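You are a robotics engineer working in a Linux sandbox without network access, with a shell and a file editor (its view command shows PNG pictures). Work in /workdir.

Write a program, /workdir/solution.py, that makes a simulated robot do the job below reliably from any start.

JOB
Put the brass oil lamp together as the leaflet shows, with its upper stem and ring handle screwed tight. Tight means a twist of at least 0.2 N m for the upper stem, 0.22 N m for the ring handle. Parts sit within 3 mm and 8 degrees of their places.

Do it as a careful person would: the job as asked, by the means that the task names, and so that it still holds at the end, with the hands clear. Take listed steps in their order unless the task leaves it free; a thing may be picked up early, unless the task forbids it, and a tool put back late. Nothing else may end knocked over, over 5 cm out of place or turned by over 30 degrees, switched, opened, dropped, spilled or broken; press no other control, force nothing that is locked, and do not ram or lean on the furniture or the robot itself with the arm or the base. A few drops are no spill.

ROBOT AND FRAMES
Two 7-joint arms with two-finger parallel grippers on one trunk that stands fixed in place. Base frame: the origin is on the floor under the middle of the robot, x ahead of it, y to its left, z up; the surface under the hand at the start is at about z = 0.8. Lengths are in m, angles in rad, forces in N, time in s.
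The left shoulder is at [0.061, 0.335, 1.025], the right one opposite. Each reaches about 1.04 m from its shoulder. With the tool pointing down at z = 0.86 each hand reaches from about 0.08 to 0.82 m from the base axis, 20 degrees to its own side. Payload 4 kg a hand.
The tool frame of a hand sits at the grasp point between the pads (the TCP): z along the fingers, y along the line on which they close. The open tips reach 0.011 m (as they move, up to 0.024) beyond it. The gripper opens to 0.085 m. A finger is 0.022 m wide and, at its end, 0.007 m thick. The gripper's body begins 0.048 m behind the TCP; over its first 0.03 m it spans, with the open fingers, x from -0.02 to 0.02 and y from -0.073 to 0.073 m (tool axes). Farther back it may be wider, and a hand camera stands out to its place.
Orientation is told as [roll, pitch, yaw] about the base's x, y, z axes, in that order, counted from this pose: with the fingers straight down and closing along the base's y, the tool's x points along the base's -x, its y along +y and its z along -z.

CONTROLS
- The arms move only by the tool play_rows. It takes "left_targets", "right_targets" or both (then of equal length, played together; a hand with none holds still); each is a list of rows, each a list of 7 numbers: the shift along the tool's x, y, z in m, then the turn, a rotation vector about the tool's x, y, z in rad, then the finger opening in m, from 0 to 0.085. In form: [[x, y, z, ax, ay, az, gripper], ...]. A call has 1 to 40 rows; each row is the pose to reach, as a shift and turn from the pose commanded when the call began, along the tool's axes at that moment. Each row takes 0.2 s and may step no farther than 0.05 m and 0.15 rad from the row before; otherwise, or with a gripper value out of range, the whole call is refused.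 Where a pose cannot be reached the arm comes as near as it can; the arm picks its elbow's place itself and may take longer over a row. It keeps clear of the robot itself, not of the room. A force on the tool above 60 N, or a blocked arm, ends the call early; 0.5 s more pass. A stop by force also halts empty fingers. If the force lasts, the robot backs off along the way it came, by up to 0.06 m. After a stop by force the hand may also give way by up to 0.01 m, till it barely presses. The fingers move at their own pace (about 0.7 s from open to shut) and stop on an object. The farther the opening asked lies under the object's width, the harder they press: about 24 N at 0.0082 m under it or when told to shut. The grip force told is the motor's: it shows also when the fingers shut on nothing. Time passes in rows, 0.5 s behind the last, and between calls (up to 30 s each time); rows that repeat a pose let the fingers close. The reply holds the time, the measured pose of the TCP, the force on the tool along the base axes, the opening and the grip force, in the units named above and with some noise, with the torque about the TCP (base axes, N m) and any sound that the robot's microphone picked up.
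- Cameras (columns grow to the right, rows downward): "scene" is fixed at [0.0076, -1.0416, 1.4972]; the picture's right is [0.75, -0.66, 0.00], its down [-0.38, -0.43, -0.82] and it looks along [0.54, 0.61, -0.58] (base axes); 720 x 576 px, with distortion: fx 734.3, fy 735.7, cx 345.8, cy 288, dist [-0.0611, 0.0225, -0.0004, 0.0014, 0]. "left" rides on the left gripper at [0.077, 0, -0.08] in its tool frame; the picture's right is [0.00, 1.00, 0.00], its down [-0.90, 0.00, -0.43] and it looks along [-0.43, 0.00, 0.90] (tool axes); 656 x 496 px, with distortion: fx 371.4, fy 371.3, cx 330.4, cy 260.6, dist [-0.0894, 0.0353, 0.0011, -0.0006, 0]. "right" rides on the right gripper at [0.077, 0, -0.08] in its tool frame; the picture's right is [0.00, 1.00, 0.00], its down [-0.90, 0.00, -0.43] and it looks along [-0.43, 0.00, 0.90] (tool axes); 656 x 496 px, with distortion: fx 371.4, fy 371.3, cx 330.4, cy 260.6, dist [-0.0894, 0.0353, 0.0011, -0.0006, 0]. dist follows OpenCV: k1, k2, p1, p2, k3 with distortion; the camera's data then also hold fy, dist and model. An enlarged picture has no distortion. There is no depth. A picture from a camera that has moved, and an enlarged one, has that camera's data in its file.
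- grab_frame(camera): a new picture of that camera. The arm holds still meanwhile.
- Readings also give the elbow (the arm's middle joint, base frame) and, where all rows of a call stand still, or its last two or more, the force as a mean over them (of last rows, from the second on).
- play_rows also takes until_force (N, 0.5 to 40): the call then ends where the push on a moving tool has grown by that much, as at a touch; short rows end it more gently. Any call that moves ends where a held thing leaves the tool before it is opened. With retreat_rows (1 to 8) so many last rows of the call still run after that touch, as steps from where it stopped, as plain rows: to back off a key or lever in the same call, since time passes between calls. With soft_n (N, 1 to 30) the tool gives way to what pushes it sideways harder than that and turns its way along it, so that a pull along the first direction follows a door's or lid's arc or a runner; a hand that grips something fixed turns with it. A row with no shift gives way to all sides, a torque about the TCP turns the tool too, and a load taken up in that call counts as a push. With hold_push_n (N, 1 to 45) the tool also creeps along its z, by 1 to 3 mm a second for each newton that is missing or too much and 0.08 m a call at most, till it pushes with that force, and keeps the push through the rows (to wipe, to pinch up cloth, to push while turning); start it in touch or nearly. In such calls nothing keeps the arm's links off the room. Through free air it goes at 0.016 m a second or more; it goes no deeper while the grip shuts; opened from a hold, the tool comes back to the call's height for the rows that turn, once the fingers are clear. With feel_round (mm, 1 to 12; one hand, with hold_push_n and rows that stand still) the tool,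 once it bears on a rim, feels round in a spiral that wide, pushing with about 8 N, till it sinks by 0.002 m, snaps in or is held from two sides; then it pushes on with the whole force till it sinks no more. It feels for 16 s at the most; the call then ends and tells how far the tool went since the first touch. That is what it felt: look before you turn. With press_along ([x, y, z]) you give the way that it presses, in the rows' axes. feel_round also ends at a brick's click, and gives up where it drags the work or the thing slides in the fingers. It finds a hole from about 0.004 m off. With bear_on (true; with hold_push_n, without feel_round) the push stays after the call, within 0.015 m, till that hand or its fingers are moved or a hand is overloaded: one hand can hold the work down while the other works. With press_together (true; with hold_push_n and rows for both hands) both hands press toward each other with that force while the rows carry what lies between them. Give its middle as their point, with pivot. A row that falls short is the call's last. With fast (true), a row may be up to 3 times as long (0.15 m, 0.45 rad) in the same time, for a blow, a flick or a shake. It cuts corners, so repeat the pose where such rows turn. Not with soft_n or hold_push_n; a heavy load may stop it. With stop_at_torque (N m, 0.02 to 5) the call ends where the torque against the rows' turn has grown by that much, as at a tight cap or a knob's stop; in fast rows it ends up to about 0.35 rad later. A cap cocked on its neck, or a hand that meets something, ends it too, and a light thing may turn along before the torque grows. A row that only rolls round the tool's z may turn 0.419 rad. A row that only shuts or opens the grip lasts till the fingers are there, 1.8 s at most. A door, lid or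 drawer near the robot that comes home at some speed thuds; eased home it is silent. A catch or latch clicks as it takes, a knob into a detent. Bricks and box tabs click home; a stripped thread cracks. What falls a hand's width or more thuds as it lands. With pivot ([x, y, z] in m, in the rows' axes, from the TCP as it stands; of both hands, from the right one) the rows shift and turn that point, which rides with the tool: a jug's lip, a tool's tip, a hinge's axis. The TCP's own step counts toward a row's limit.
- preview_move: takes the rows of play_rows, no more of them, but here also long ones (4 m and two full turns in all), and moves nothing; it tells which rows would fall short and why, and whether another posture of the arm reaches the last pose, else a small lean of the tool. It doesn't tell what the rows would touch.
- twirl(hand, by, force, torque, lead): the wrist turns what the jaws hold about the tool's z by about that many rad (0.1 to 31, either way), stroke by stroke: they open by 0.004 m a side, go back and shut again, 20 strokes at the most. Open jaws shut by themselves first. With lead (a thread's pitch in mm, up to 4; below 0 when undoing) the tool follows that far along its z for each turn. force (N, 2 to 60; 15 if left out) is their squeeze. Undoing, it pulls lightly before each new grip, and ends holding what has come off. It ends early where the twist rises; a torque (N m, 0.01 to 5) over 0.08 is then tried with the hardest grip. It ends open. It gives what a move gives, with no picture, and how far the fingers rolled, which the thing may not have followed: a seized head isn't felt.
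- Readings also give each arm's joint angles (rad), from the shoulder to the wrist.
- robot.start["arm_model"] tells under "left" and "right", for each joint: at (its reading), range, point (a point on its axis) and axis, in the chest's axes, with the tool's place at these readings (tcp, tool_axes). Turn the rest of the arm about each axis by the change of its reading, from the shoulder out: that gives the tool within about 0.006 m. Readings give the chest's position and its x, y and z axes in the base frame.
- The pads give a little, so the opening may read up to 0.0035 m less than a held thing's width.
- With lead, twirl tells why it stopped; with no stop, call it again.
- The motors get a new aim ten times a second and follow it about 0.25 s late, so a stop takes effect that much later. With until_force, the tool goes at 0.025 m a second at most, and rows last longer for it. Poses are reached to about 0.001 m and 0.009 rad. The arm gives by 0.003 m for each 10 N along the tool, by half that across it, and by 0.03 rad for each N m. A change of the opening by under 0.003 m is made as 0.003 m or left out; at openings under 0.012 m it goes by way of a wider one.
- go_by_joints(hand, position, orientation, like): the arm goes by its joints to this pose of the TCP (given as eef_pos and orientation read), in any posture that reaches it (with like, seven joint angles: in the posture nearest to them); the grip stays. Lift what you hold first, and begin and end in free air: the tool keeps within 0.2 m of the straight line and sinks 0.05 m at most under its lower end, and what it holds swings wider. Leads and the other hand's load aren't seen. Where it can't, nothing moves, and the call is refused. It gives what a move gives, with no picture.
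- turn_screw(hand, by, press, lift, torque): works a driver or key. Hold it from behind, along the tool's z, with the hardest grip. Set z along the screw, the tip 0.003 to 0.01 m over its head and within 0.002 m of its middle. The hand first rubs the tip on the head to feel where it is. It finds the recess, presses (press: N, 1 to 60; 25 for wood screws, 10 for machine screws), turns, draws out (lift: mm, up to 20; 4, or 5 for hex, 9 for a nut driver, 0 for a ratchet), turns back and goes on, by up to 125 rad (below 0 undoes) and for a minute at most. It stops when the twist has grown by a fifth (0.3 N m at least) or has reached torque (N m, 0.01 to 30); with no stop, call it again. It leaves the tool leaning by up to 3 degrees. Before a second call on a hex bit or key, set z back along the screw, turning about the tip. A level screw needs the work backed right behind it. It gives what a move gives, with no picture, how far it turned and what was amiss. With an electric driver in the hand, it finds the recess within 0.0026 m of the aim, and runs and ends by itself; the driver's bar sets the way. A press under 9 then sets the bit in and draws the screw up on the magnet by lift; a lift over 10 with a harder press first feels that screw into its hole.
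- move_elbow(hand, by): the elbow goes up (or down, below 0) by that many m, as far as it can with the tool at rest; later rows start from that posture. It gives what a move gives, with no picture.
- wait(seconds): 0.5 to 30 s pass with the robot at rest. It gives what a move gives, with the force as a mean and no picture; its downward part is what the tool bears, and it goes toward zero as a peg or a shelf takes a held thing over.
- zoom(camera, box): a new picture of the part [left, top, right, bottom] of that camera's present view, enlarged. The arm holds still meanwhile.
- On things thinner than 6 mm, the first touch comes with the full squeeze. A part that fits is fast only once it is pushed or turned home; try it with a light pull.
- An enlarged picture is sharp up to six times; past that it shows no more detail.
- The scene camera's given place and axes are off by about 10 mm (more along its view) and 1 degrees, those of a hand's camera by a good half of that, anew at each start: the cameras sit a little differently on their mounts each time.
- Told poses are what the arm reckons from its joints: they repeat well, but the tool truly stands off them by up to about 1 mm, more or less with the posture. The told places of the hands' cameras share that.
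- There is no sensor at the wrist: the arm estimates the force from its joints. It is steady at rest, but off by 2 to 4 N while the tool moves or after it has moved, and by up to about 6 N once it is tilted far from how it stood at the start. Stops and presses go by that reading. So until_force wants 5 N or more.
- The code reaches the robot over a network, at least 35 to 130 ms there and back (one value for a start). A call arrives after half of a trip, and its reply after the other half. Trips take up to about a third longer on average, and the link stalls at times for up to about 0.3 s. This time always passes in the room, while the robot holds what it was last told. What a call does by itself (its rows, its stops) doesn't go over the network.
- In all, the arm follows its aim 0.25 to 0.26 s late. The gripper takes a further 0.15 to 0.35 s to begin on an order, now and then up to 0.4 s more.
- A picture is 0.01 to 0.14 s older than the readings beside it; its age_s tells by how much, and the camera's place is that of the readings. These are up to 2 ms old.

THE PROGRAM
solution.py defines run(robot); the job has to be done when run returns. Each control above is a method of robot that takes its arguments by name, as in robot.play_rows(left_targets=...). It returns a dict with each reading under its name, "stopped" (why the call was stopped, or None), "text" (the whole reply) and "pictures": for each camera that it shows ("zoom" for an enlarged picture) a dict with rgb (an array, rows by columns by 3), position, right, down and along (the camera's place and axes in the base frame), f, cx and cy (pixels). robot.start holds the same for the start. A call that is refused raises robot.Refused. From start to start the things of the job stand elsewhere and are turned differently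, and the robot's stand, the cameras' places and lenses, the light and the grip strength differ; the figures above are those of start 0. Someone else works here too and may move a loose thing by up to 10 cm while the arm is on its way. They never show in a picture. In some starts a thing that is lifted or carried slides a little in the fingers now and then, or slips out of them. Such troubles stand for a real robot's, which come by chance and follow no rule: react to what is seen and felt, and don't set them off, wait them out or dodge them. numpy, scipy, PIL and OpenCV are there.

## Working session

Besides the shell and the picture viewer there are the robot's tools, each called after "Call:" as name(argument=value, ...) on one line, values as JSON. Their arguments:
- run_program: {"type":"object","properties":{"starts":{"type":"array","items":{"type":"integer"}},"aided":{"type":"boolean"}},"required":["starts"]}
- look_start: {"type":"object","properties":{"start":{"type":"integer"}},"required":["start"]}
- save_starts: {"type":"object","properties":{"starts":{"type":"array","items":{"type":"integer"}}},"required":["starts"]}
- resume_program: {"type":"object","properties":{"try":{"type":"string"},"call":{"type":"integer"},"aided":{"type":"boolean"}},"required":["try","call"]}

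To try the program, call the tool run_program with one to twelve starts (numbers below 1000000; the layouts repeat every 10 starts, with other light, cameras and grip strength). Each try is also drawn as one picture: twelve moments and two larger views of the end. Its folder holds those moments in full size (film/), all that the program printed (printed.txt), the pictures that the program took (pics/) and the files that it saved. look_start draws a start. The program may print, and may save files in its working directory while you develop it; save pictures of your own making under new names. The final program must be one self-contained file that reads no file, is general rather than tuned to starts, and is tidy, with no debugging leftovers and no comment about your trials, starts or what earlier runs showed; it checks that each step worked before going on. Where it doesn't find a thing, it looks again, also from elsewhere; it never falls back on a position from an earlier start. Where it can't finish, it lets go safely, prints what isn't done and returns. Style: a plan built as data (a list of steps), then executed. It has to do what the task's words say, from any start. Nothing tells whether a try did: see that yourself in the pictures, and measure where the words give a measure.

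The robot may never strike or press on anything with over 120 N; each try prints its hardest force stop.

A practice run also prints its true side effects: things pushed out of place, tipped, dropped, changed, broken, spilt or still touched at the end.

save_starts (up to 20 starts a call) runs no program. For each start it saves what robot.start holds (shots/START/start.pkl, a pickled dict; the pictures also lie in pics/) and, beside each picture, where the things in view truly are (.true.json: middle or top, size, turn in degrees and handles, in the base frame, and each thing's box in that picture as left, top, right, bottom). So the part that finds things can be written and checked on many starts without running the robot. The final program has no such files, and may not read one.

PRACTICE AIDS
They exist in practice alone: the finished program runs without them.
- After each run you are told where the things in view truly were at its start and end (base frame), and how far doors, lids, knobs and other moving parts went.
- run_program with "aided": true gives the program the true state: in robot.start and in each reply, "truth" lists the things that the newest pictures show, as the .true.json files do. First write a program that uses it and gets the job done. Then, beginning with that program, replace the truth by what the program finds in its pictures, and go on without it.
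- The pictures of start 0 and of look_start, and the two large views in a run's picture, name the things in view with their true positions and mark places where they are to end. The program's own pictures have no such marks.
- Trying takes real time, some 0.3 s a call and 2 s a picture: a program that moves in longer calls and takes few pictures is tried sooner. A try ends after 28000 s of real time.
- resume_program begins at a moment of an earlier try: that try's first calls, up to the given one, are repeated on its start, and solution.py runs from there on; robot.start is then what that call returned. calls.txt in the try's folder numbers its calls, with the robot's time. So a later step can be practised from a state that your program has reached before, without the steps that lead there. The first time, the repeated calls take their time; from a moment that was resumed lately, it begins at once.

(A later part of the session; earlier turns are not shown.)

```bash
cd /workdir && ls && wc -l src/*.py && cat build.sh
```

```text
__pycache__
build.sh
dev.py
lg.py
lg.sh
mont.py
pics
raw.sh
runs
shots
solution.py
src
start0
tmp
truths.py
xb.sh
    93 src/a_math.py
    78 src/b_shapes.py
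   171 src/c_parts.py
    62 src/d_view.py
   148 src/e_fit.py
    89 src/f_chain.py
   145 src/g_arm.py
   191 src/h_bench.py
   209 src/i_survey.py
   232 src/j_find.py
   168 src/k_grasp.py
    71 src/l_moves.py
   135 src/m_look.py
   287 src/n_handle.py
    58 src/o_place.py
   194 src/p_steps.py
    63 src/q_run.py
    90 src/x_dev.py
  2484 total
#!/bin/bash
# usage: build.sh            the final program
#        build.sh dev        the same with logging
#        build.sh exp.py     with logging and another run()
#        build.sh RUN CALL   with logging, going on from the saved state of that call
cd /workdir
if [ -z "$1" ]; then cat src/[a-w]_*.py | grep -v '# dev$' > solution.py
elif [ "$1" = dev ]; then cat src/[a-w]_*.py src/x_dev.py > solution.py
elif [ -n "$2" ]; then f=$(ls /workdir/runs/$1/state_$(printf %04d $2)_*.pkl | tail -1); cat src/[a-w]_*.py src/x_dev.py > solution.py
  printf 'def run(robot):\n    robot = Recorder(robot)\n    bench, arms = restore("%s", robot)\n    %s\n    carry_out(bench, arms)\n' $f "${3:-pass}" >> solution.py
else cat src/[a-w]_*.py src/x_dev.py "$@" > solution.py; fi
python3 -m py_compile solution.py && wc -l solution.py
```

```bash
cd /workdir && cat src/a_math.py src/b_shapes.py src/c_parts.py
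```

```text
"""Puts the brass oil lamp together as its leaflet shows."""
import contextlib
import functools
import itertools
from dataclasses import dataclass, field, replace

import cv2
import numpy as np
from scipy import ndimage, stats
from scipy.sparse import csgraph
from scipy.spatial import ConvexHull, cKDTree
from scipy.spatial.transform import Rotation, Slerp

cv2.setNumThreads(1)

MM = 0.001
DEG = np.pi / 180
EX, EY, UP = np.eye(3)
HANDS = ("left", "right")
SIDE = {"left": 1, "right": -1}


# ---------------------------------------------------------------- poses

def unit(v):
    v = np.asarray(v, float)
    return v / np.maximum(np.linalg.norm(v, axis=-1, keepdims=True), 1e-12)


def ramp(x, zero, one):
    return np.clip((x - zero) / (one - zero), 0, 1)


def rot(vector):
    return Rotation.from_rotvec(vector).as_matrix()


def rotvec(R):
    return Rotation.from_matrix(R).as_rotvec()


def pose(R=np.eye(3), p=(0.0, 0.0, 0.0)):
    """A 4 x 4 pose, or a stack of them."""
    R, p = np.asarray(R), np.asarray(p)
    T = np.zeros(np.broadcast_shapes(R.shape[:-2], p.shape[:-1]) + (4, 4))
    T[..., :3, :3], T[..., :3, 3], T[..., 3, 3] = R, p, 1
    return T


def inv(T):
    R = np.swapaxes(T[..., :3, :3], -1, -2)
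    return pose(R, -(R @ T[..., :3, 3:])[..., 0])


def apply(T, points):
    return np.asarray(points) @ T[:3, :3].T + T[:3, 3]


def shifted(T, by):
    return pose(T[..., :3, :3], T[..., :3, 3] + by)


def spin(angle):
    """A turn about z."""
    return pose(rot(np.multiply.outer(angle, UP)))


def swing(a, b):
    """The shortest rotation that takes direction a to direction b."""
    axis = np.cross(a, b)
    if np.linalg.norm(axis) < 1e-9:
        axis = np.cross(a, (0.6, 0.8, 0.0))
    return rot(unit(axis) * angle_between(a, b))


def angle_between(a, b):
    return np.arccos(np.clip((unit(a) * unit(b)).sum(-1), -1, 1))


def wrap(angle, period=2 * np.pi):
    return (angle + period / 2) % period - period / 2


def heading(T):
    """How far a roughly upright pose is turned about the vertical."""
    return np.arctan2(T[1, 0] - T[0, 1], T[0, 0] + T[1, 1])


def thin_out(points, cell):
    """One point for each cell of a grid."""
    key = np.floor(points / cell).astype(np.int64) @ np.array([1 << 40, 1 << 20, 1])
    return points[np.unique(key, return_index=True)[1]]


# ---------------------------------------------------------------- shapes

def lathe(profile, sides=32, T=np.eye(4), flutes=(0, 0.0)):
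    """Rings of vertices for a closed (radius, height) profile given in mm, counterclockwise."""
    r, z = np.array(profile, float).T[:, :, None] * MM
    a = np.arange(sides) * 2 * np.pi / sides
    r = r * (1 - flutes[1] * np.abs(np.sin(flutes[0] * a / 2)))
    return apply(T, np.stack([r * np.cos(a), r * np.sin(a), z + 0 * a], -1))


def prism(outline, low, high, T=np.eye(4), pocket=None):
    """Rings of vertices for a counterclockwise outline in mm, drawn up from low to high; pocket is (outline, floor)."""
    middle = np.tile(np.mean(outline, 0), (len(outline), 1))
    top = [(pocket[0], high), pocket, (middle, pocket[1])] if pocket else [(middle, high)]
    rings = [np.c_[ring, np.full(len(ring), z)] for ring, z in ((middle, low), (outline, low), (outline, high), *top)]
    return apply(T, np.array(rings) * MM)


def oblong(half_x, half_y, x=0.0, y=0.0):
    return [(x + a * half_x, y + b * half_y) for a, b in ((1, -1), (1, 1), (-1, 1), (-1, -1))]


def tube(a, b, radius):
    """A round bar between two points given in mm."""
    length = np.linalg.norm(np.subtract(b, a))
    T = pose(swing(UP, np.subtract(b, a)), np.array(a) * MM)
    return lathe([(0, 0), (radius, 0), (radius, length), (0, length)], 12, T)


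class Shape:
    """A solid made of lofts: its faces, points along its edges and points over its surface."""

    def __init__(self, *lofts):
        faces, normals, edges = [], [], []
        for V in lofts:
            ahead, above = np.roll(V, -1, 1), np.roll(V, -1, 0)
            quads = np.stack([V, ahead, np.roll(ahead, -1, 0), above], 2)
            N = np.cross(quads[:, :, 2] - V, above - ahead)
            real = np.linalg.norm(N, axis=-1) > 1e-10
            N = unit(N)
            faces.append(quads[real])
            normals.append(N[real])
            for end, axis in ((ahead, 0), (above, 1)):
                keep = real & np.roll(real, 1, axis) & (np.linalg.norm(end - V, axis=-1) > 1e-6)
                edges.append(np.stack([V, end, N, np.roll(N, 1, axis)], 2)[keep])
        self.faces, self.normals = np.concatenate(faces), np.concatenate(normals)
        self.vertices = thin_out(self.faces.reshape(-1, 3), 0.2 * MM)
        self.low, self.high = self.vertices.min(0), self.vertices.max(0)
        self.middle = (self.low + self.high) / 2
        self.radius = np.linalg.norm(self.vertices - self.middle, axis=1).max()
        self._sample_edges(np.concatenate(edges))
        self._clouds = {}

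    def _sample_edges(self, edges):
        a, b = edges[:, 0], edges[:, 1]
        length = np.linalg.norm(b - a, axis=1)
        count = np.ceil(length / np.clip(self.radius / 20, 1 * MM, 2.5 * MM)).astype(int)
        k = np.repeat(np.arange(len(a)), count)
        along = (np.arange(len(k)) - np.repeat(np.cumsum(count) - count, count) + 0.5) / count[k]
        self.edge_at = a[k] + (b - a)[k] * along[:, None]
        self.edge_along, self.edge_length = unit(b - a)[k], (length / count)[k]
        self.edge_normals = edges[k, 2:]
        self.edge_sharp = angle_between(edges[k, 2], edges[k, 3]) > 50 * DEG

    def cloud(self, cell):
        """Points over the surface, about one cell apart."""
        if cell not in self._clouds:
            sides = np.linalg.norm(self.faces - np.roll(self.faces, -1, 1), axis=2)
            counts = np.ceil(np.maximum(sides[:, :2], sides[:, 2:]) / cell * 1.3).astype(int) + 1
            points = []
            for n, m in np.unique(counts, axis=0):
                u, v = (g.ravel() for g in np.meshgrid(np.linspace(0, 1, n), np.linspace(0, 1, m)))
                mix = np.stack([(1 - u) * (1 - v), u * (1 - v), u * v, (1 - u) * v], 1)
                points.append((mix @ self.faces[(counts == (n, m)).all(1)]).reshape(-1, 3))
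            self._clouds[cell] = thin_out(np.concatenate(points), cell)
        return self._clouds[cell]



# ---------------------------------------------------------------- the lamp's parts, in mm, each standing upright

@dataclass(eq=False)
class Kind:
    """A sort of part.

    grips: (width, heading of the closing line in degrees, lowest and highest place that the pads touch).
    turns: how many turns about its axis look alike, 0 for a round part.
    brass: the heights between which it always shows brass.
    """
    name: str
    shape: Shape
    grips: list
    turns: int = 0
    flips: bool = False
    count: int = 1
    brass: tuple = (0, 200)

    @property
    def height(self):
        return self.shape.high[2]


def font_lofts():
    lofts = [lathe([(4.3, 0), (14.7, 0), (24.4, 6), (27.5, 15.6), (26.5, 24), (25.1, 40), (21.8, 40), (21.8, 6),
                    (7, 6), (7, 34), (4.3, 34)])]
    for quarter in spin(np.arange(4) * np.pi / 2):
        lofts += [apply(quarter, loft) for loft in (
            tube((24, 0, 14.9), (42.5, 0, 13.2), 4.7), tube((42.5, 0, 13.2), (55.5, 0, 21), 4.7),
            lathe([(0, 21), (5.7, 21), (9, 25.2), (9, 40), (5.2, 40), (5.2, 29), (0, 29)], 20,
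                  pose(p=CUP_RADIUS * EX)))]
    return lofts


def bar_lofts():
    lofts = [lathe([(4.3, 0), (10, 0), (10, 14.2), (4.3, 14.2)])]
    for x in (SLOT_RADIUS / MM, -SLOT_RADIUS / MM):
        lofts += [prism(oblong(21.9, 2.8, np.sign(x) * 30.9), 3, 9.2),
                  prism(oblong(5.3, 12.2, x), 0.6, 16, pocket=(oblong(2.35, 8.4, x), 3))]
    return lofts


def ring_lofts():
    around = np.arange(16) * np.pi / 8
    return [lathe([(4.4, 0), (10.9, 0), (10.9, 11.8), (5.9, 18), (0, 18), (0, 10), (4.4, 10)], 24),
            lathe(np.c_[16 + 3.25 * np.cos(around), 3.25 * np.sin(around)], 32, pose(rot(EX * np.pi / 2), UP * 34.9 * MM))]


def shade_lofts():
    half = [(7.6, 12.1), (23.8, 28.3), (26.7, 49.9), (19.9, 65.5)]
    on_edge = pose(np.array([[0.0, 0, 1], [1, 0, 0], [0, 1, 0]]))
    return [prism(half + [(0, 72.5)] + [(-y, z) for y, z in half[::-1]], -0.95, 0.95, on_edge),
            prism(oblong(7.5, 6.05, 0, 6.05), -1.95, 1.95, on_edge)]


CUP_RADIUS, SLOT_RADIUS = 58 * MM, 58 * MM

FOOT = Kind("lamp foot", Shape(lathe(
    [(0, 0), (64.6, 0), (64.8, 3.8), (64.1, 6.2), (52, 13.1), (23, 20), (15.7, 23.7), (16.1, 26.1), (16.3, 27.7),
     (3.6, 27.7), (3.6, 171), (3, 172), (0, 172)], 48)), [(7.8, 0, 125, 145)])
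BALUSTER = Kind("baluster", Shape(lathe(
    [(4.4, 0), (13.8, 0), (14, 3.9), (8.9, 7), (14.4, 14), (14.8, 17.6), (8.9, 31), (12.8, 33.8), (13, 38),
     (4.4, 38)])), [(32.5, 0, 13, 19)])
PAN = Kind("drip pan", Shape(lathe(
    [(4.4, 0), (30, 0), (53.7, 7.6), (54.1, 8.3), (52.8, 8.1), (30, 2), (12.1, 2), (12.1, 15.8), (4.4, 15.8)], 48)),
    [(24.2, 0, 7, 16)])
BEAD = Kind("brass bead", Shape(lathe([(4.4, 0), (9, 0), (13.2, 5), (13.2, 13), (9, 18), (4.4, 18)])),
            [(27, 0, 6, 12)], flips=True)
FONT = Kind("oil font", Shape(*font_lofts()), [(55.4, 45, 15, 24)], turns=4)
WICK = Kind("wick holder", Shape(lathe(
    [(0, 0), (2.7, 0), (4.55, 2), (4.55, 12), (7.75, 12), (7.75, 25.6), (3.3, 28.3), (3.3, 34), (2, 36.5), (0, 36.5)], 24)),
    [(15.8, 0, 13, 25)], count=4, brass=(0, 28))
LID = Kind("font lid", Shape(lathe([(4.4, 0), (25.8, 0), (26, 2.8), (20.2, 7.7), (10, 10), (10, 20), (4.4, 20)])),
           [(20, 0, 12, 20)])
STEM = Kind("upper stem", Shape(lathe(
    [(4, 0), (12.9, 0), (12.9, 16.1), (6.8, 20), (10.5, 27.7), (6.8, 34.2), (11.9, 37), (11.9, 40), (3.75, 40),
     (3.75, 75), (3, 76), (0, 76), (0, 12), (4, 12)], 24)), [(26.2, 0, 7, 16), (7.6, 0, 48, 62)])
BAR = Kind("shade bar", Shape(*bar_lofts()), [(20, 90, 3, 13)], turns=2)
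COLLAR = Kind("fluted collar", Shape(
    lathe([(4.8, 1.6), (9.4, 1.6), (14.4, 4.8), (14.4, 11.2), (13.7, 12), (4.8, 12)], 32, flutes=(8, 0.128)),
    lathe([(4.4, 1), (5.4, 0), (8.9, 0), (8.9, 1.6), (4.4, 1.6)])), [(27, 22.5, 5.5, 11.5), (29, 0, 5.5, 11.5)], turns=8)
RING = Kind("ring handle", Shape(*ring_lofts()), [(22, 90, 3, 11), (22, 0, 2, 10), (6.4, 90, 46, 53)], turns=2)
SHADE = Kind("lamp shade", Shape(*shade_lofts()), [(2, 0, 50, 62)], turns=2, count=2, brass=(13, 74))
KINDS = (FOOT, FONT, PAN, BAR, SHADE, LID, STEM, RING, BALUSTER, BEAD, COLLAR, WICK)


@dataclass(eq=False)
class Thing:
    """One part: its pose, the part that bears it once it is mounted, and whether it has gone astray."""
    kind: Kind
    T: np.ndarray
    host: "Thing" = None
    lost: bool = False

    @property
    def body(self):
        return self.kind.shape, self.T

    @property
    def middle(self):
        return apply(self.T, self.kind.shape.middle)

    @property
    def corners(self):
        return apply(self.T, self.kind.shape.vertices)


# ---------------------------------------------------------------- the gripper, in its tool frame

CAMERA = pose(rot(rotvec(np.array([[0, -0.9026, -0.4305], [1, 0, 0], [0, -0.4305, 0.9026]]))), (0.077, 0.0, -0.081))
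WIDE_OPEN = 0.085


def fingertip(gap):
    """How far beyond the TCP the fingers reach."""
    return np.sqrt(0.05706 ** 2 - (0.0375 - (WIDE_OPEN - gap) / 2) ** 2) - 0.032


def gripper_boxes(gap):
    """Lower and upper corners of boxes that hold the half of the hand at positive y."""
    tip, y = fingertip(gap) / MM, gap / 2 / MM
    boxes = [((-11, y, tip - 38), (11, y + 7.5, tip)),
             ((-8, y, tip - 38), (8, y + 13.5, tip - 12)),
             ((-14, y + 1, tip - 58), (14, y + 32, tip - 36)),
             ((-20, min(y + 1, 7 + y / 3), -48), (20, y + 22, tip - 42)),
             ((-21, -75, -82), (21, 75, -47)),
             ((-54, -30, -122), (0, 30, -78)),
             ((0, -25, -120), (97, 25, -77)),
             ((0, -50, -165), (93, 50, -130)),
             ((-46, -46, -330), (46, 46, -82))]
    return np.moveaxis(np.array(boxes, np.float32), 1, 0) * MM


@functools.cache
def finger_shape(gap_mm, boxes=3):
    """The fingers, or with more of the boxes the whole hand."""
    low, high = gripper_boxes(gap_mm * MM)[:, :boxes] / MM
    return Shape(*[prism(oblong((b[0] - a[0]) / 2 + 1.5, (b[1] - a[1]) / 2 + 0.7, 0, side * (a[1] + b[1]) / 2), a[2], b[2] + 1.5)
                   for a, b in zip(low, high) for side in (1, -1)])


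def fingers_in(view):
    """The fingers that stand in a hand camera's own picture."""
    return [(finger_shape(round(view.gap / MM)), view.tool)]


def hand_room(tools, gap, points, most=30 * MM):
    """For each tool pose, how far the hand stays from the nearest of these points; below zero if it is inside."""
    low, high = gripper_boxes(gap)
    room = np.full(len(tools), most)
    points = points.astype(np.float32)
    for first in range(0, len(tools), 40):
        T = tools[first:first + 40].astype(np.float32)
        local = (points - T[:, None, :3, 3]) @ T[:, :3, :3]
        local[..., 1] = np.abs(local[..., 1])
        k, n = np.nonzero(((local > low.min(0) - most) & (local < high.max(0) + most)).all(-1))
        out = np.maximum(low - local[k, n, None], local[k, n, None] - high)
        distance = np.sqrt((np.maximum(out, 0) ** 2).sum(-1)) + np.minimum(out.max(-1), 0)
        np.minimum.at(room, first + k, distance.min(-1, initial=most))
    return room


@functools.lru_cache(64)
def hand_corners(gap):
    """Corners and edge middles of the hand's boxes."""
    low, high = gripper_boxes(gap)
    mix = np.array(list(itertools.product((0, 1), (0, 1), (0, 0.5, 1))))
    half = (low[:, None] + (high - low)[:, None] * mix).reshape(-1, 3)
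    return np.concatenate([half, half * (1, -1, 1)])
```

```bash
cd /workdir && cat src/d_view.py src/e_fit.py src/f_chain.py
```

```text
# ---------------------------------------------------------------- pictures

class View:
    """One picture without distortion, with the place of its camera."""

    def __init__(self, picture, hand, gap, told_tool):
        self.hand, self.gap, self.told_tool = hand, gap, told_tool
        self.K = np.array([[picture["f"], 0, picture["cx"]],
                           [0, picture.get("fy", picture["f"]), picture["cy"]], [0, 0, 1]])
        self.rgb = np.ascontiguousarray(picture["rgb"])
        if "dist" in picture:
            self.rgb = cv2.undistort(self.rgb, self.K, np.array(picture["dist"]))
        axes = np.stack([picture["right"], picture["down"], picture["along"]], 1)
        self.T = self.told = pose(rot(rotvec(axes)), picture["position"])
        self.tool, self.gain = told_tool, np.ones(3, np.float32)
        self.size = np.array(self.rgb.shape[1::-1])

    @property
    def eye(self):
        return self.T[:3, 3]

    def project(self, points):
        x = (points - self.eye) @ (self.T[:3, :3] @ self.K.T)
        return x[..., :2] / np.maximum(x[..., 2:], 1e-3), x[..., 2]

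    def rays(self, uv):
        """Directions in the camera's axes, of depth one."""
        return np.concatenate([uv, np.ones(uv.shape[:-1] + (1,))], -1) @ np.linalg.inv(self.K).T

    def inside(self, uv, border=2):
        return ((uv >= border) & (uv < self.size - border)).all(-1)

    def onto_plane(self, image, origin, cell, shape):
        """An image of this view as it falls on a level grid; rows run along x, columns along y."""
        grid = np.array([[0, cell, origin[0]], [cell, 0, origin[1]], [0, 0, origin[2]], [0, 0, 1]])
        return cv2.warpPerspective(image, self.K @ inv(self.T)[:3] @ grid, shape[::-1],
                                   flags=cv2.INTER_LINEAR | cv2.WARP_INVERSE_MAP)

    def layers(self):
        """Lightness, two hues and how much like brass each pixel looks."""
        smooth = cv2.GaussianBlur(self.rgb.astype(np.float32), (0, 0), 0.8)
        r, g, b = np.moveaxis(np.log(smooth * self.gain + 12), 2, 0)
        warm, yellow = r - g, g - b
        glint, dark = ramp(smooth[..., 0], 233, 250), ramp(g, 4.6, 3.9)
        printed = ramp(g, 4.6, 4.85) * ramp(warm - 0.1 * yellow, 0.13, 0.07) * (1 - glint)
        brass = ramp(yellow + 0.14 * dark, 0.3, 0.46) * ramp(warm + 0.06 * dark, -0.06, 0.0)
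        brass *= ramp(warm - 0.5 * yellow, 0.26, 0.14) * (1 - printed)
        return np.dstack([g, warm, yellow, brass]).astype(np.float32)

    def brass(self):
        """Two bytes a pixel: how much like brass or a glint on brass it looks, and whether it shows the scene."""
        light, brass = self.layers[..., 0], self.layers[..., 3]
        wide = np.ones((int(self.K[0, 0] / 34) | 1,) * 2)
        glints = np.maximum(cv2.morphologyEx(brass, cv2.MORPH_CLOSE, wide) * ramp(light, 4.9, 5.1), 0.6 * (self.rgb[..., 1] > 247))
        self.forget()
        return (np.dstack([np.maximum(brass, glints), np.ones_like(brass)]) * unhidden(self)[..., None] * 255).astype(np.uint8)

    def forget(self):
        self.__dict__.pop("layers", None)

# ---------------------------------------------------------------- fitting shapes to pictures

def first_hit(view, uv, bodies):
    """The depth at which the rays through these pixels first meet a (shape, pose) of the list."""
    depth = np.full(len(uv), np.inf)
    if not len(uv):
        return depth
    rays, low, high = view.rays(uv), uv.min(0), uv.max(0)
    for shape, T in bodies:
        C = inv(view.T) @ T
        x = apply(C, shape.middle)
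        if x[2] > 2 * shape.radius:
            centre, reach = (view.K @ x)[:2] / x[2], 1.6 * view.K[0, 0] * shape.radius / (x[2] - shape.radius)
            if (centre + reach < low).any() or (centre - reach > high).any():
                continue
        normals = shape.normals @ C[:3, :3].T
        offset = (normals * apply(C, shape.faces[:, 0])).sum(1)
        faces = apply(C, shape.faces[offset < 0].reshape(-1, 3)).reshape(-1, 4, 3)
        normals, offset = normals[offset < 0], offset[offset < 0]
        walls = np.cross(faces, np.roll(faces, -1, 1)).astype(np.float32)
        flat = rays.astype(np.float32)
        within = flat @ walls[:, 0].T <= 0
        for k in (1, 2, 3):
            within &= flat @ walls[:, k].T <= 0
        ray, face = np.nonzero(within)
        np.minimum.at(depth, ray, offset[face] / np.minimum((rays[ray] * normals[face]).sum(1), -1e-9))
    return depth


def visible_edges(view, shape, T, others, most=260):
    """Points on the outline and sharp edges of a shape that a view shows.

    Gives their places, outward directions in the picture, the lengths they stand for and
    whether each lies on the outline against the background.
    """
    sight = unit(shape.edge_at - apply(inv(T), view.eye))
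    facing = (shape.edge_normals * sight[:, None]).sum(2)
    contour = facing[:, 0] * facing[:, 1] < 0
    k = np.nonzero(contour | (shape.edge_sharp & (facing.max(1) < 0)))[0]
    k = k[view.inside(view.project(apply(T, shape.edge_at[k]))[0], 4)]
    share = max(1.0, len(k) / (2 * most))
    k = k[(np.arange(int(len(k) / share)) * share).astype(int)]
    at = apply(T, shape.edge_at[k])
    across = np.cross(shape.edge_along[k], sight[k])
    length = shape.edge_length[k] * np.linalg.norm(across, axis=1) * share
    across = unit(across) * np.where((across * shape.edge_normals[k].sum(1)).sum(1) < 0, -1, 1)[:, None]
    uv, depth = view.project(at)
    tangent = unit(view.project(at + MM * shape.edge_along[k] @ T[:3, :3].T)[0] - uv)
    normal = tangent[:, ::-1] * (1, -1)
    normal *= np.where((normal * (view.project(at + MM * across @ T[:3, :3].T)[0] - uv)).sum(1) < 0, -1, 1)[:, None]
    pixel = (view.K[0, 0] / depth)[:, None]
    own = first_hit(view, uv + normal * pixel * 0.15 * MM, [(shape, T)])
    keep = own > depth - 0.8 * MM
    outline = contour[k] & np.isinf(own)
    if others and keep.any():
        beside = np.concatenate([(uv + normal * pixel * side * MM)[keep] for side in (-0.7, 0.7)])
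        keep[keep] = first_hit(view, beside, others).reshape(2, -1).min(0) > depth[keep] - 1 * MM
    return at[keep], normal[keep], length[keep], outline[keep]


def find_edges(view, at, normal, outline, reach):
    """How far along its normal (m) the picture shows each edge point, and how clearly."""
    uv, depth = view.project(at)
    pixel = view.K[0, 0] / depth
    step = np.maximum(reach * pixel / 12, 0.5)
    index = np.arange(-16, 17)
    line = uv[:, None] + normal[:, None] * (step[:, None] * index)[..., None]
    aside = (normal[:, ::-1] * (1, -1) * np.clip(0.3 * MM * pixel, 0.7, 2.5)[:, None])[:, None]
    profile = sum(cv2.remap(view.layers, (line + side * aside).astype(np.float32), None, cv2.INTER_LINEAR,
                            borderMode=cv2.BORDER_REPLICATE) for side in (-1, 0, 1)) / 3
    wide = (step < 0.8)[:, None, None]
    slope = np.where(wide, profile[:, 6:-2] - profile[:, 2:-6], profile[:, 5:-3] - profile[:, 3:-5])
    contrast = np.sqrt((slope[..., :3] ** 2) @ np.float32([1, 3, 3]))
    total = np.cumsum(profile[..., 3], 1) - profile[..., 3] / 2
    drop = (2 * total[:, 4:-4] - total[:, :-8] - total[:, 8:]) / 4
    strength = contrast / (contrast + 0.35) * np.where(outline[:, None], 0.45 + 0.9 * np.maximum(drop, -0.3), 0.6)
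    offset = index[4:-4] * (step / pixel)[:, None]
    best = (strength * np.exp(-0.5 * (offset / reach) ** 2))[:, 1:-1].argmax(1) + 1
    rows = np.arange(len(at))
    for _ in range(2):
        best = np.clip(best + contrast[rows[:, None], best[:, None] + (-1, 0, 1)].argmax(1) - 1, 1, 23)
    a, b, c = (contrast[rows, best + d] for d in (-1, 0, 1))
    fine = np.clip((a - c) / np.minimum(2 * (a - 2 * b + c), -1e-6), -0.5, 0.5)
    return offset[rows, best] + fine * step / pixel, strength[rows, best]


@dataclass
class Guess:
    """Where a shape is thought to be, and how far that may be off along and about the axes of a frame.

    swell: by how much the true outline may be fuller or leaner than the shape's.
    A fit moves it, and notes for each view how long its visible edges are and how much of them the picture bears out.
    """
    shape: Shape
    T: np.ndarray
    slack: tuple
    frame: np.ndarray = None
    swell: float = 0.0
    shown: np.ndarray = None
    borne: np.ndarray = None

    @property
    def support(self):
        return self.borne.sum() / max(self.shown.sum(), 1e-9)

    @property
    def clear(self):
        """Whether the pictures together, or one of them alone, bear the guess out."""
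        return (self.borne.sum() > 0.4 * self.shown.sum() + 2 * MM) or (self.borne > 0.45 * self.shown + 5 * MM).any()


def fit(guesses, views, others=(), reaches=(4, 2.5, 1.5, 0.8), drifts=0.0):
    """Moves the guesses till their edges lie on those in the views; drifts tells how far each camera may be off."""
    frames = [pose(p=apply(guess.T, guess.shape.middle)) if guess.frame is None else guess.frame for guess in guesses]
    starts = [guess.T for guess in guesses]
    drifts = np.repeat(np.broadcast_to(drifts, len(views)), 3)
    prior = np.maximum(np.r_[np.ravel([(*guess.slack, guess.swell) for guess in guesses]), drifts], 1e-6) ** -2
    state = np.zeros(len(prior))
    own, offsets = state[:7 * len(guesses)].reshape(-1, 7), state[7 * len(guesses):].reshape(-1, 3)
    for reach in reaches:
        found = [np.empty((0, 5 + len(state)))]
        for (n, guess), (k, view) in itertools.product(enumerate(guesses), enumerate(views)):
            about = [*others, *((other.shape, other.T) for other in guesses if other is not guess)]
            about = [(shape, shifted(T, offsets[k])) for shape, T in about] + fingers_in(view)
            at, normal, length, outline = visible_edges(view, guess.shape, shifted(guess.T, offsets[k]), about)
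            if len(at) >= 3:
                uv, depth = view.project(at)
                push = np.c_[normal, -(normal * view.rays(uv)[:, :2]).sum(1)] @ view.T[:3, :3].T
                local, J = push @ frames[n][:3, :3], np.zeros((len(at), len(state)))
                J[:, 7 * n:7 * n + 7] = np.c_[local, np.cross(apply(inv(frames[n]), at) - own[n, :3], local), outline]
                J[:, own.size + 3 * k:own.size + 3 * k + 3] = push
                found.append(np.c_[(*find_edges(view, at, normal, outline, reach * MM), length * np.where(outline, 1.0, 0.6),
                                    depth / view.K[0, 0], np.full(len(at), n * len(views) + k), J)])
        (gap, strength, length, size, pair), J = np.concatenate(found)[:, :5].T, np.concatenate(found)[:, 5:]
        sharp, move = np.maximum(0.15 * MM, 0.45 * size), np.zeros(len(state))
        for tolerance in (0.6, 0.4, 0.25, 0.2, 0.2):
            scale = np.maximum(sharp, tolerance * reach * MM)
            w = np.maximum(strength, 0) * length / (3 * MM) / (scale ** 2 + (gap - J @ move) ** 2) ** 2 * scale ** 2
            move = np.linalg.solve(J.T @ (J * w[:, None]) + np.diag(prior), J.T @ (w * gap) - prior * state)
        offsets += move[own.size:].reshape(-1, 3)
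        close = np.exp(-0.5 * ((gap - J @ move) / (2 * sharp)) ** 2) * ramp(strength, 0.05, 0.25)
        shown, borne = (np.bincount(pair.astype(int), length * share, len(guesses) * len(views)).reshape(len(guesses), -1)
                        for share in (1.0, close))
        for n, (guess, step) in enumerate(zip(guesses, move[:own.size].reshape(-1, 7))):
            own[n, :6] = np.r_[own[n, :3] + step[:3], rotvec(rot(step[3:6]) @ rot(own[n, 3:6]))]
            guess.T = frames[n] @ pose(rot(own[n, 3:6]), own[n, :3]) @ inv(frames[n]) @ starts[n]
            guess.shown, guess.borne = shown[n], borne[n]


# ---------------------------------------------------------------- an arm's kinematics

def euler_zyz(R):
    """Both sets of z-y-z angles of rotations, along a new next to last axis."""
    a, c = np.arctan2(R[..., 1, 2], R[..., 0, 2]), np.arctan2(R[..., 2, 1], -R[..., 2, 0])
    b = np.arccos(np.clip(R[..., 2, 2], -1, 1))
    return np.stack([np.stack([a, b, c], -1), np.stack([a + np.pi, -b, c + np.pi], -1)], -2)


class Chain:
    """Seven joints: a shoulder and a wrist of three each, with an elbow between."""
    SWIVELS = np.linspace(-0.6, 1.2, 7)

    def __init__(self, model, chest, side):
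        T = np.eye(4)
        axes, points = [], []
        for axis, point, angle in zip(unit(model["axis"]), np.array(model["point"]), model["at"]):
            axes.append(T[:3, :3] @ axis)
            points.append(apply(T, point))
            T = T @ pose(p=point) @ pose(rot(-angle * axis)) @ pose(p=-point)
        self.home = T @ pose(rot(rotvec(np.array(model["tool_axes"]).T)), model["tcp"])
        self.axes, self.points, self.chest, self.side = np.array(axes), np.array(points), chest, side
        self.limit = np.array(model["range"])
        self.upper, self.fore, self.hand = np.diff([*self.points[[1, 3, 5], 2], self.home[2, 3]])
        self.shoulder = np.array([*self.points[0, :2], self.points[1, 2]])

    def forward(self, q):
        """Tool poses, joint axes and points on them for a stack of postures."""
        R, t = np.tile(self.chest[:3, :3], (len(q), 1, 1)), np.tile(self.chest[:3, 3], (len(q), 1))
        turns = rot((q[..., None] * self.axes).reshape(-1, 3)).reshape(-1, 7, 3, 3)
        axes, points = np.empty((2, len(q), 7, 3))
        for j in range(7):
            axes[:, j], points[:, j] = R @ self.axes[j], R @ self.points[j] + t
            R = R @ turns[:, j]
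            t = points[:, j] - R @ self.points[j]
        return pose(R, t) @ self.home, axes, points

    def strain(self, q):
        """How awkward postures are; endless beyond the joints' ranges."""
        spare = np.minimum(q - self.limit[:, 0], self.limit[:, 1] - q)
        cost = (ramp(spare, 0.7, 0.1) ** 2).sum(-1) + 0.4 * ramp(np.abs(q[..., 5]), 0.4, 0.1)
        cost += 0.03 * (q[..., [0, 2, 4, 6]] ** 2).sum(-1)
        return np.where((spare > (0.1, 0.1, 0.1, 0.22, 0.1, 0.1, 0.1)).all(-1), cost, np.inf)

    def postures(self, tools):
        """For each tool pose, postures that reach it to a few mm, and how awkward each is."""
        T = inv(self.chest) @ tools
        wrist = T[:, :3, 3] - self.hand * T[:, :3, 2] - self.shoulder
        along = unit(wrist)[:, None]
        bend = np.arccos(np.clip(((wrist ** 2).sum(1) - self.upper ** 2 - self.fore ** 2) / (2 * self.upper * self.fore), -1, 1))
        lift = np.arctan2(self.fore * np.sin(bend), self.upper + self.fore * np.cos(bend))[:, None, None]
        above = unit(UP - along * along[..., 2:])
        out = np.cos(self.SWIVELS)[:, None] * above + np.sin(self.SWIVELS)[:, None] * self.side * np.cross(above, along)
        z, y = np.cos(lift) * along + np.sin(lift) * out, np.cross(out, along)
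        upper = np.stack([np.cross(y, z), y, z], -1)
        fore = upper @ rot(np.outer(bend, EY))[:, None]
        q = np.empty((len(T), len(self.SWIVELS), 2, 2, 7))
        q[..., :3], q[..., 3] = euler_zyz(upper)[:, :, :, None], bend[:, None, None, None]
        q[..., 4:] = euler_zyz(np.swapaxes(fore, -1, -2) @ (T[:, :3, :3] @ self.home[:3, :3].T)[:, None])[:, :, None]
        q = wrap(q * np.sign(self.axes.sum(1)))
        cost = self.strain(q) + 0.35 * (self.SWIVELS[:, None, None] - 0.3) ** 2
        return q.reshape(len(T), -1, 7), cost.reshape(len(T), -1)

    def follow(self, q, tools):
        """The postures that take the tool through these poses with least motion, or None if it falls short."""
        path = []
        for goal in tools:
            for _ in range(14):
                (T,), (axes,), (points,) = self.forward(q[None])
                error = np.r_[goal[:3, 3] - T[:3, 3], 0.3 * rotvec(goal[:3, :3] @ T[:3, :3].T)]
                if np.linalg.norm(error) < 0.3 * MM:
                    break
                J = np.c_[np.cross(axes, T[:3, 3] - points), 0.3 * axes].T
                step = J.T @ np.linalg.solve(J @ J.T + 5e-5 * np.eye(6), error)
                q = q + step * min(1, 0.3 / np.abs(step).max())
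            else:
                return None
            if (q < self.limit[:, 0] + 0.04).any() or (q > self.limit[:, 1] - 0.04).any():
                return None
            path.append(q)

    def spine(self, q):
        """Points along the upper arm and the forearm for a stack of postures."""
        shoulder, elbow, wrist = np.moveaxis(self.forward(q)[2][:, [1, 3, 5], None], 1, 0)
        share = np.linspace(0, 1, 8)[:, None]
        return np.concatenate([shoulder + (elbow - shoulder) * share[3:], elbow + (wrist - elbow) * share[1:]], 1)
```

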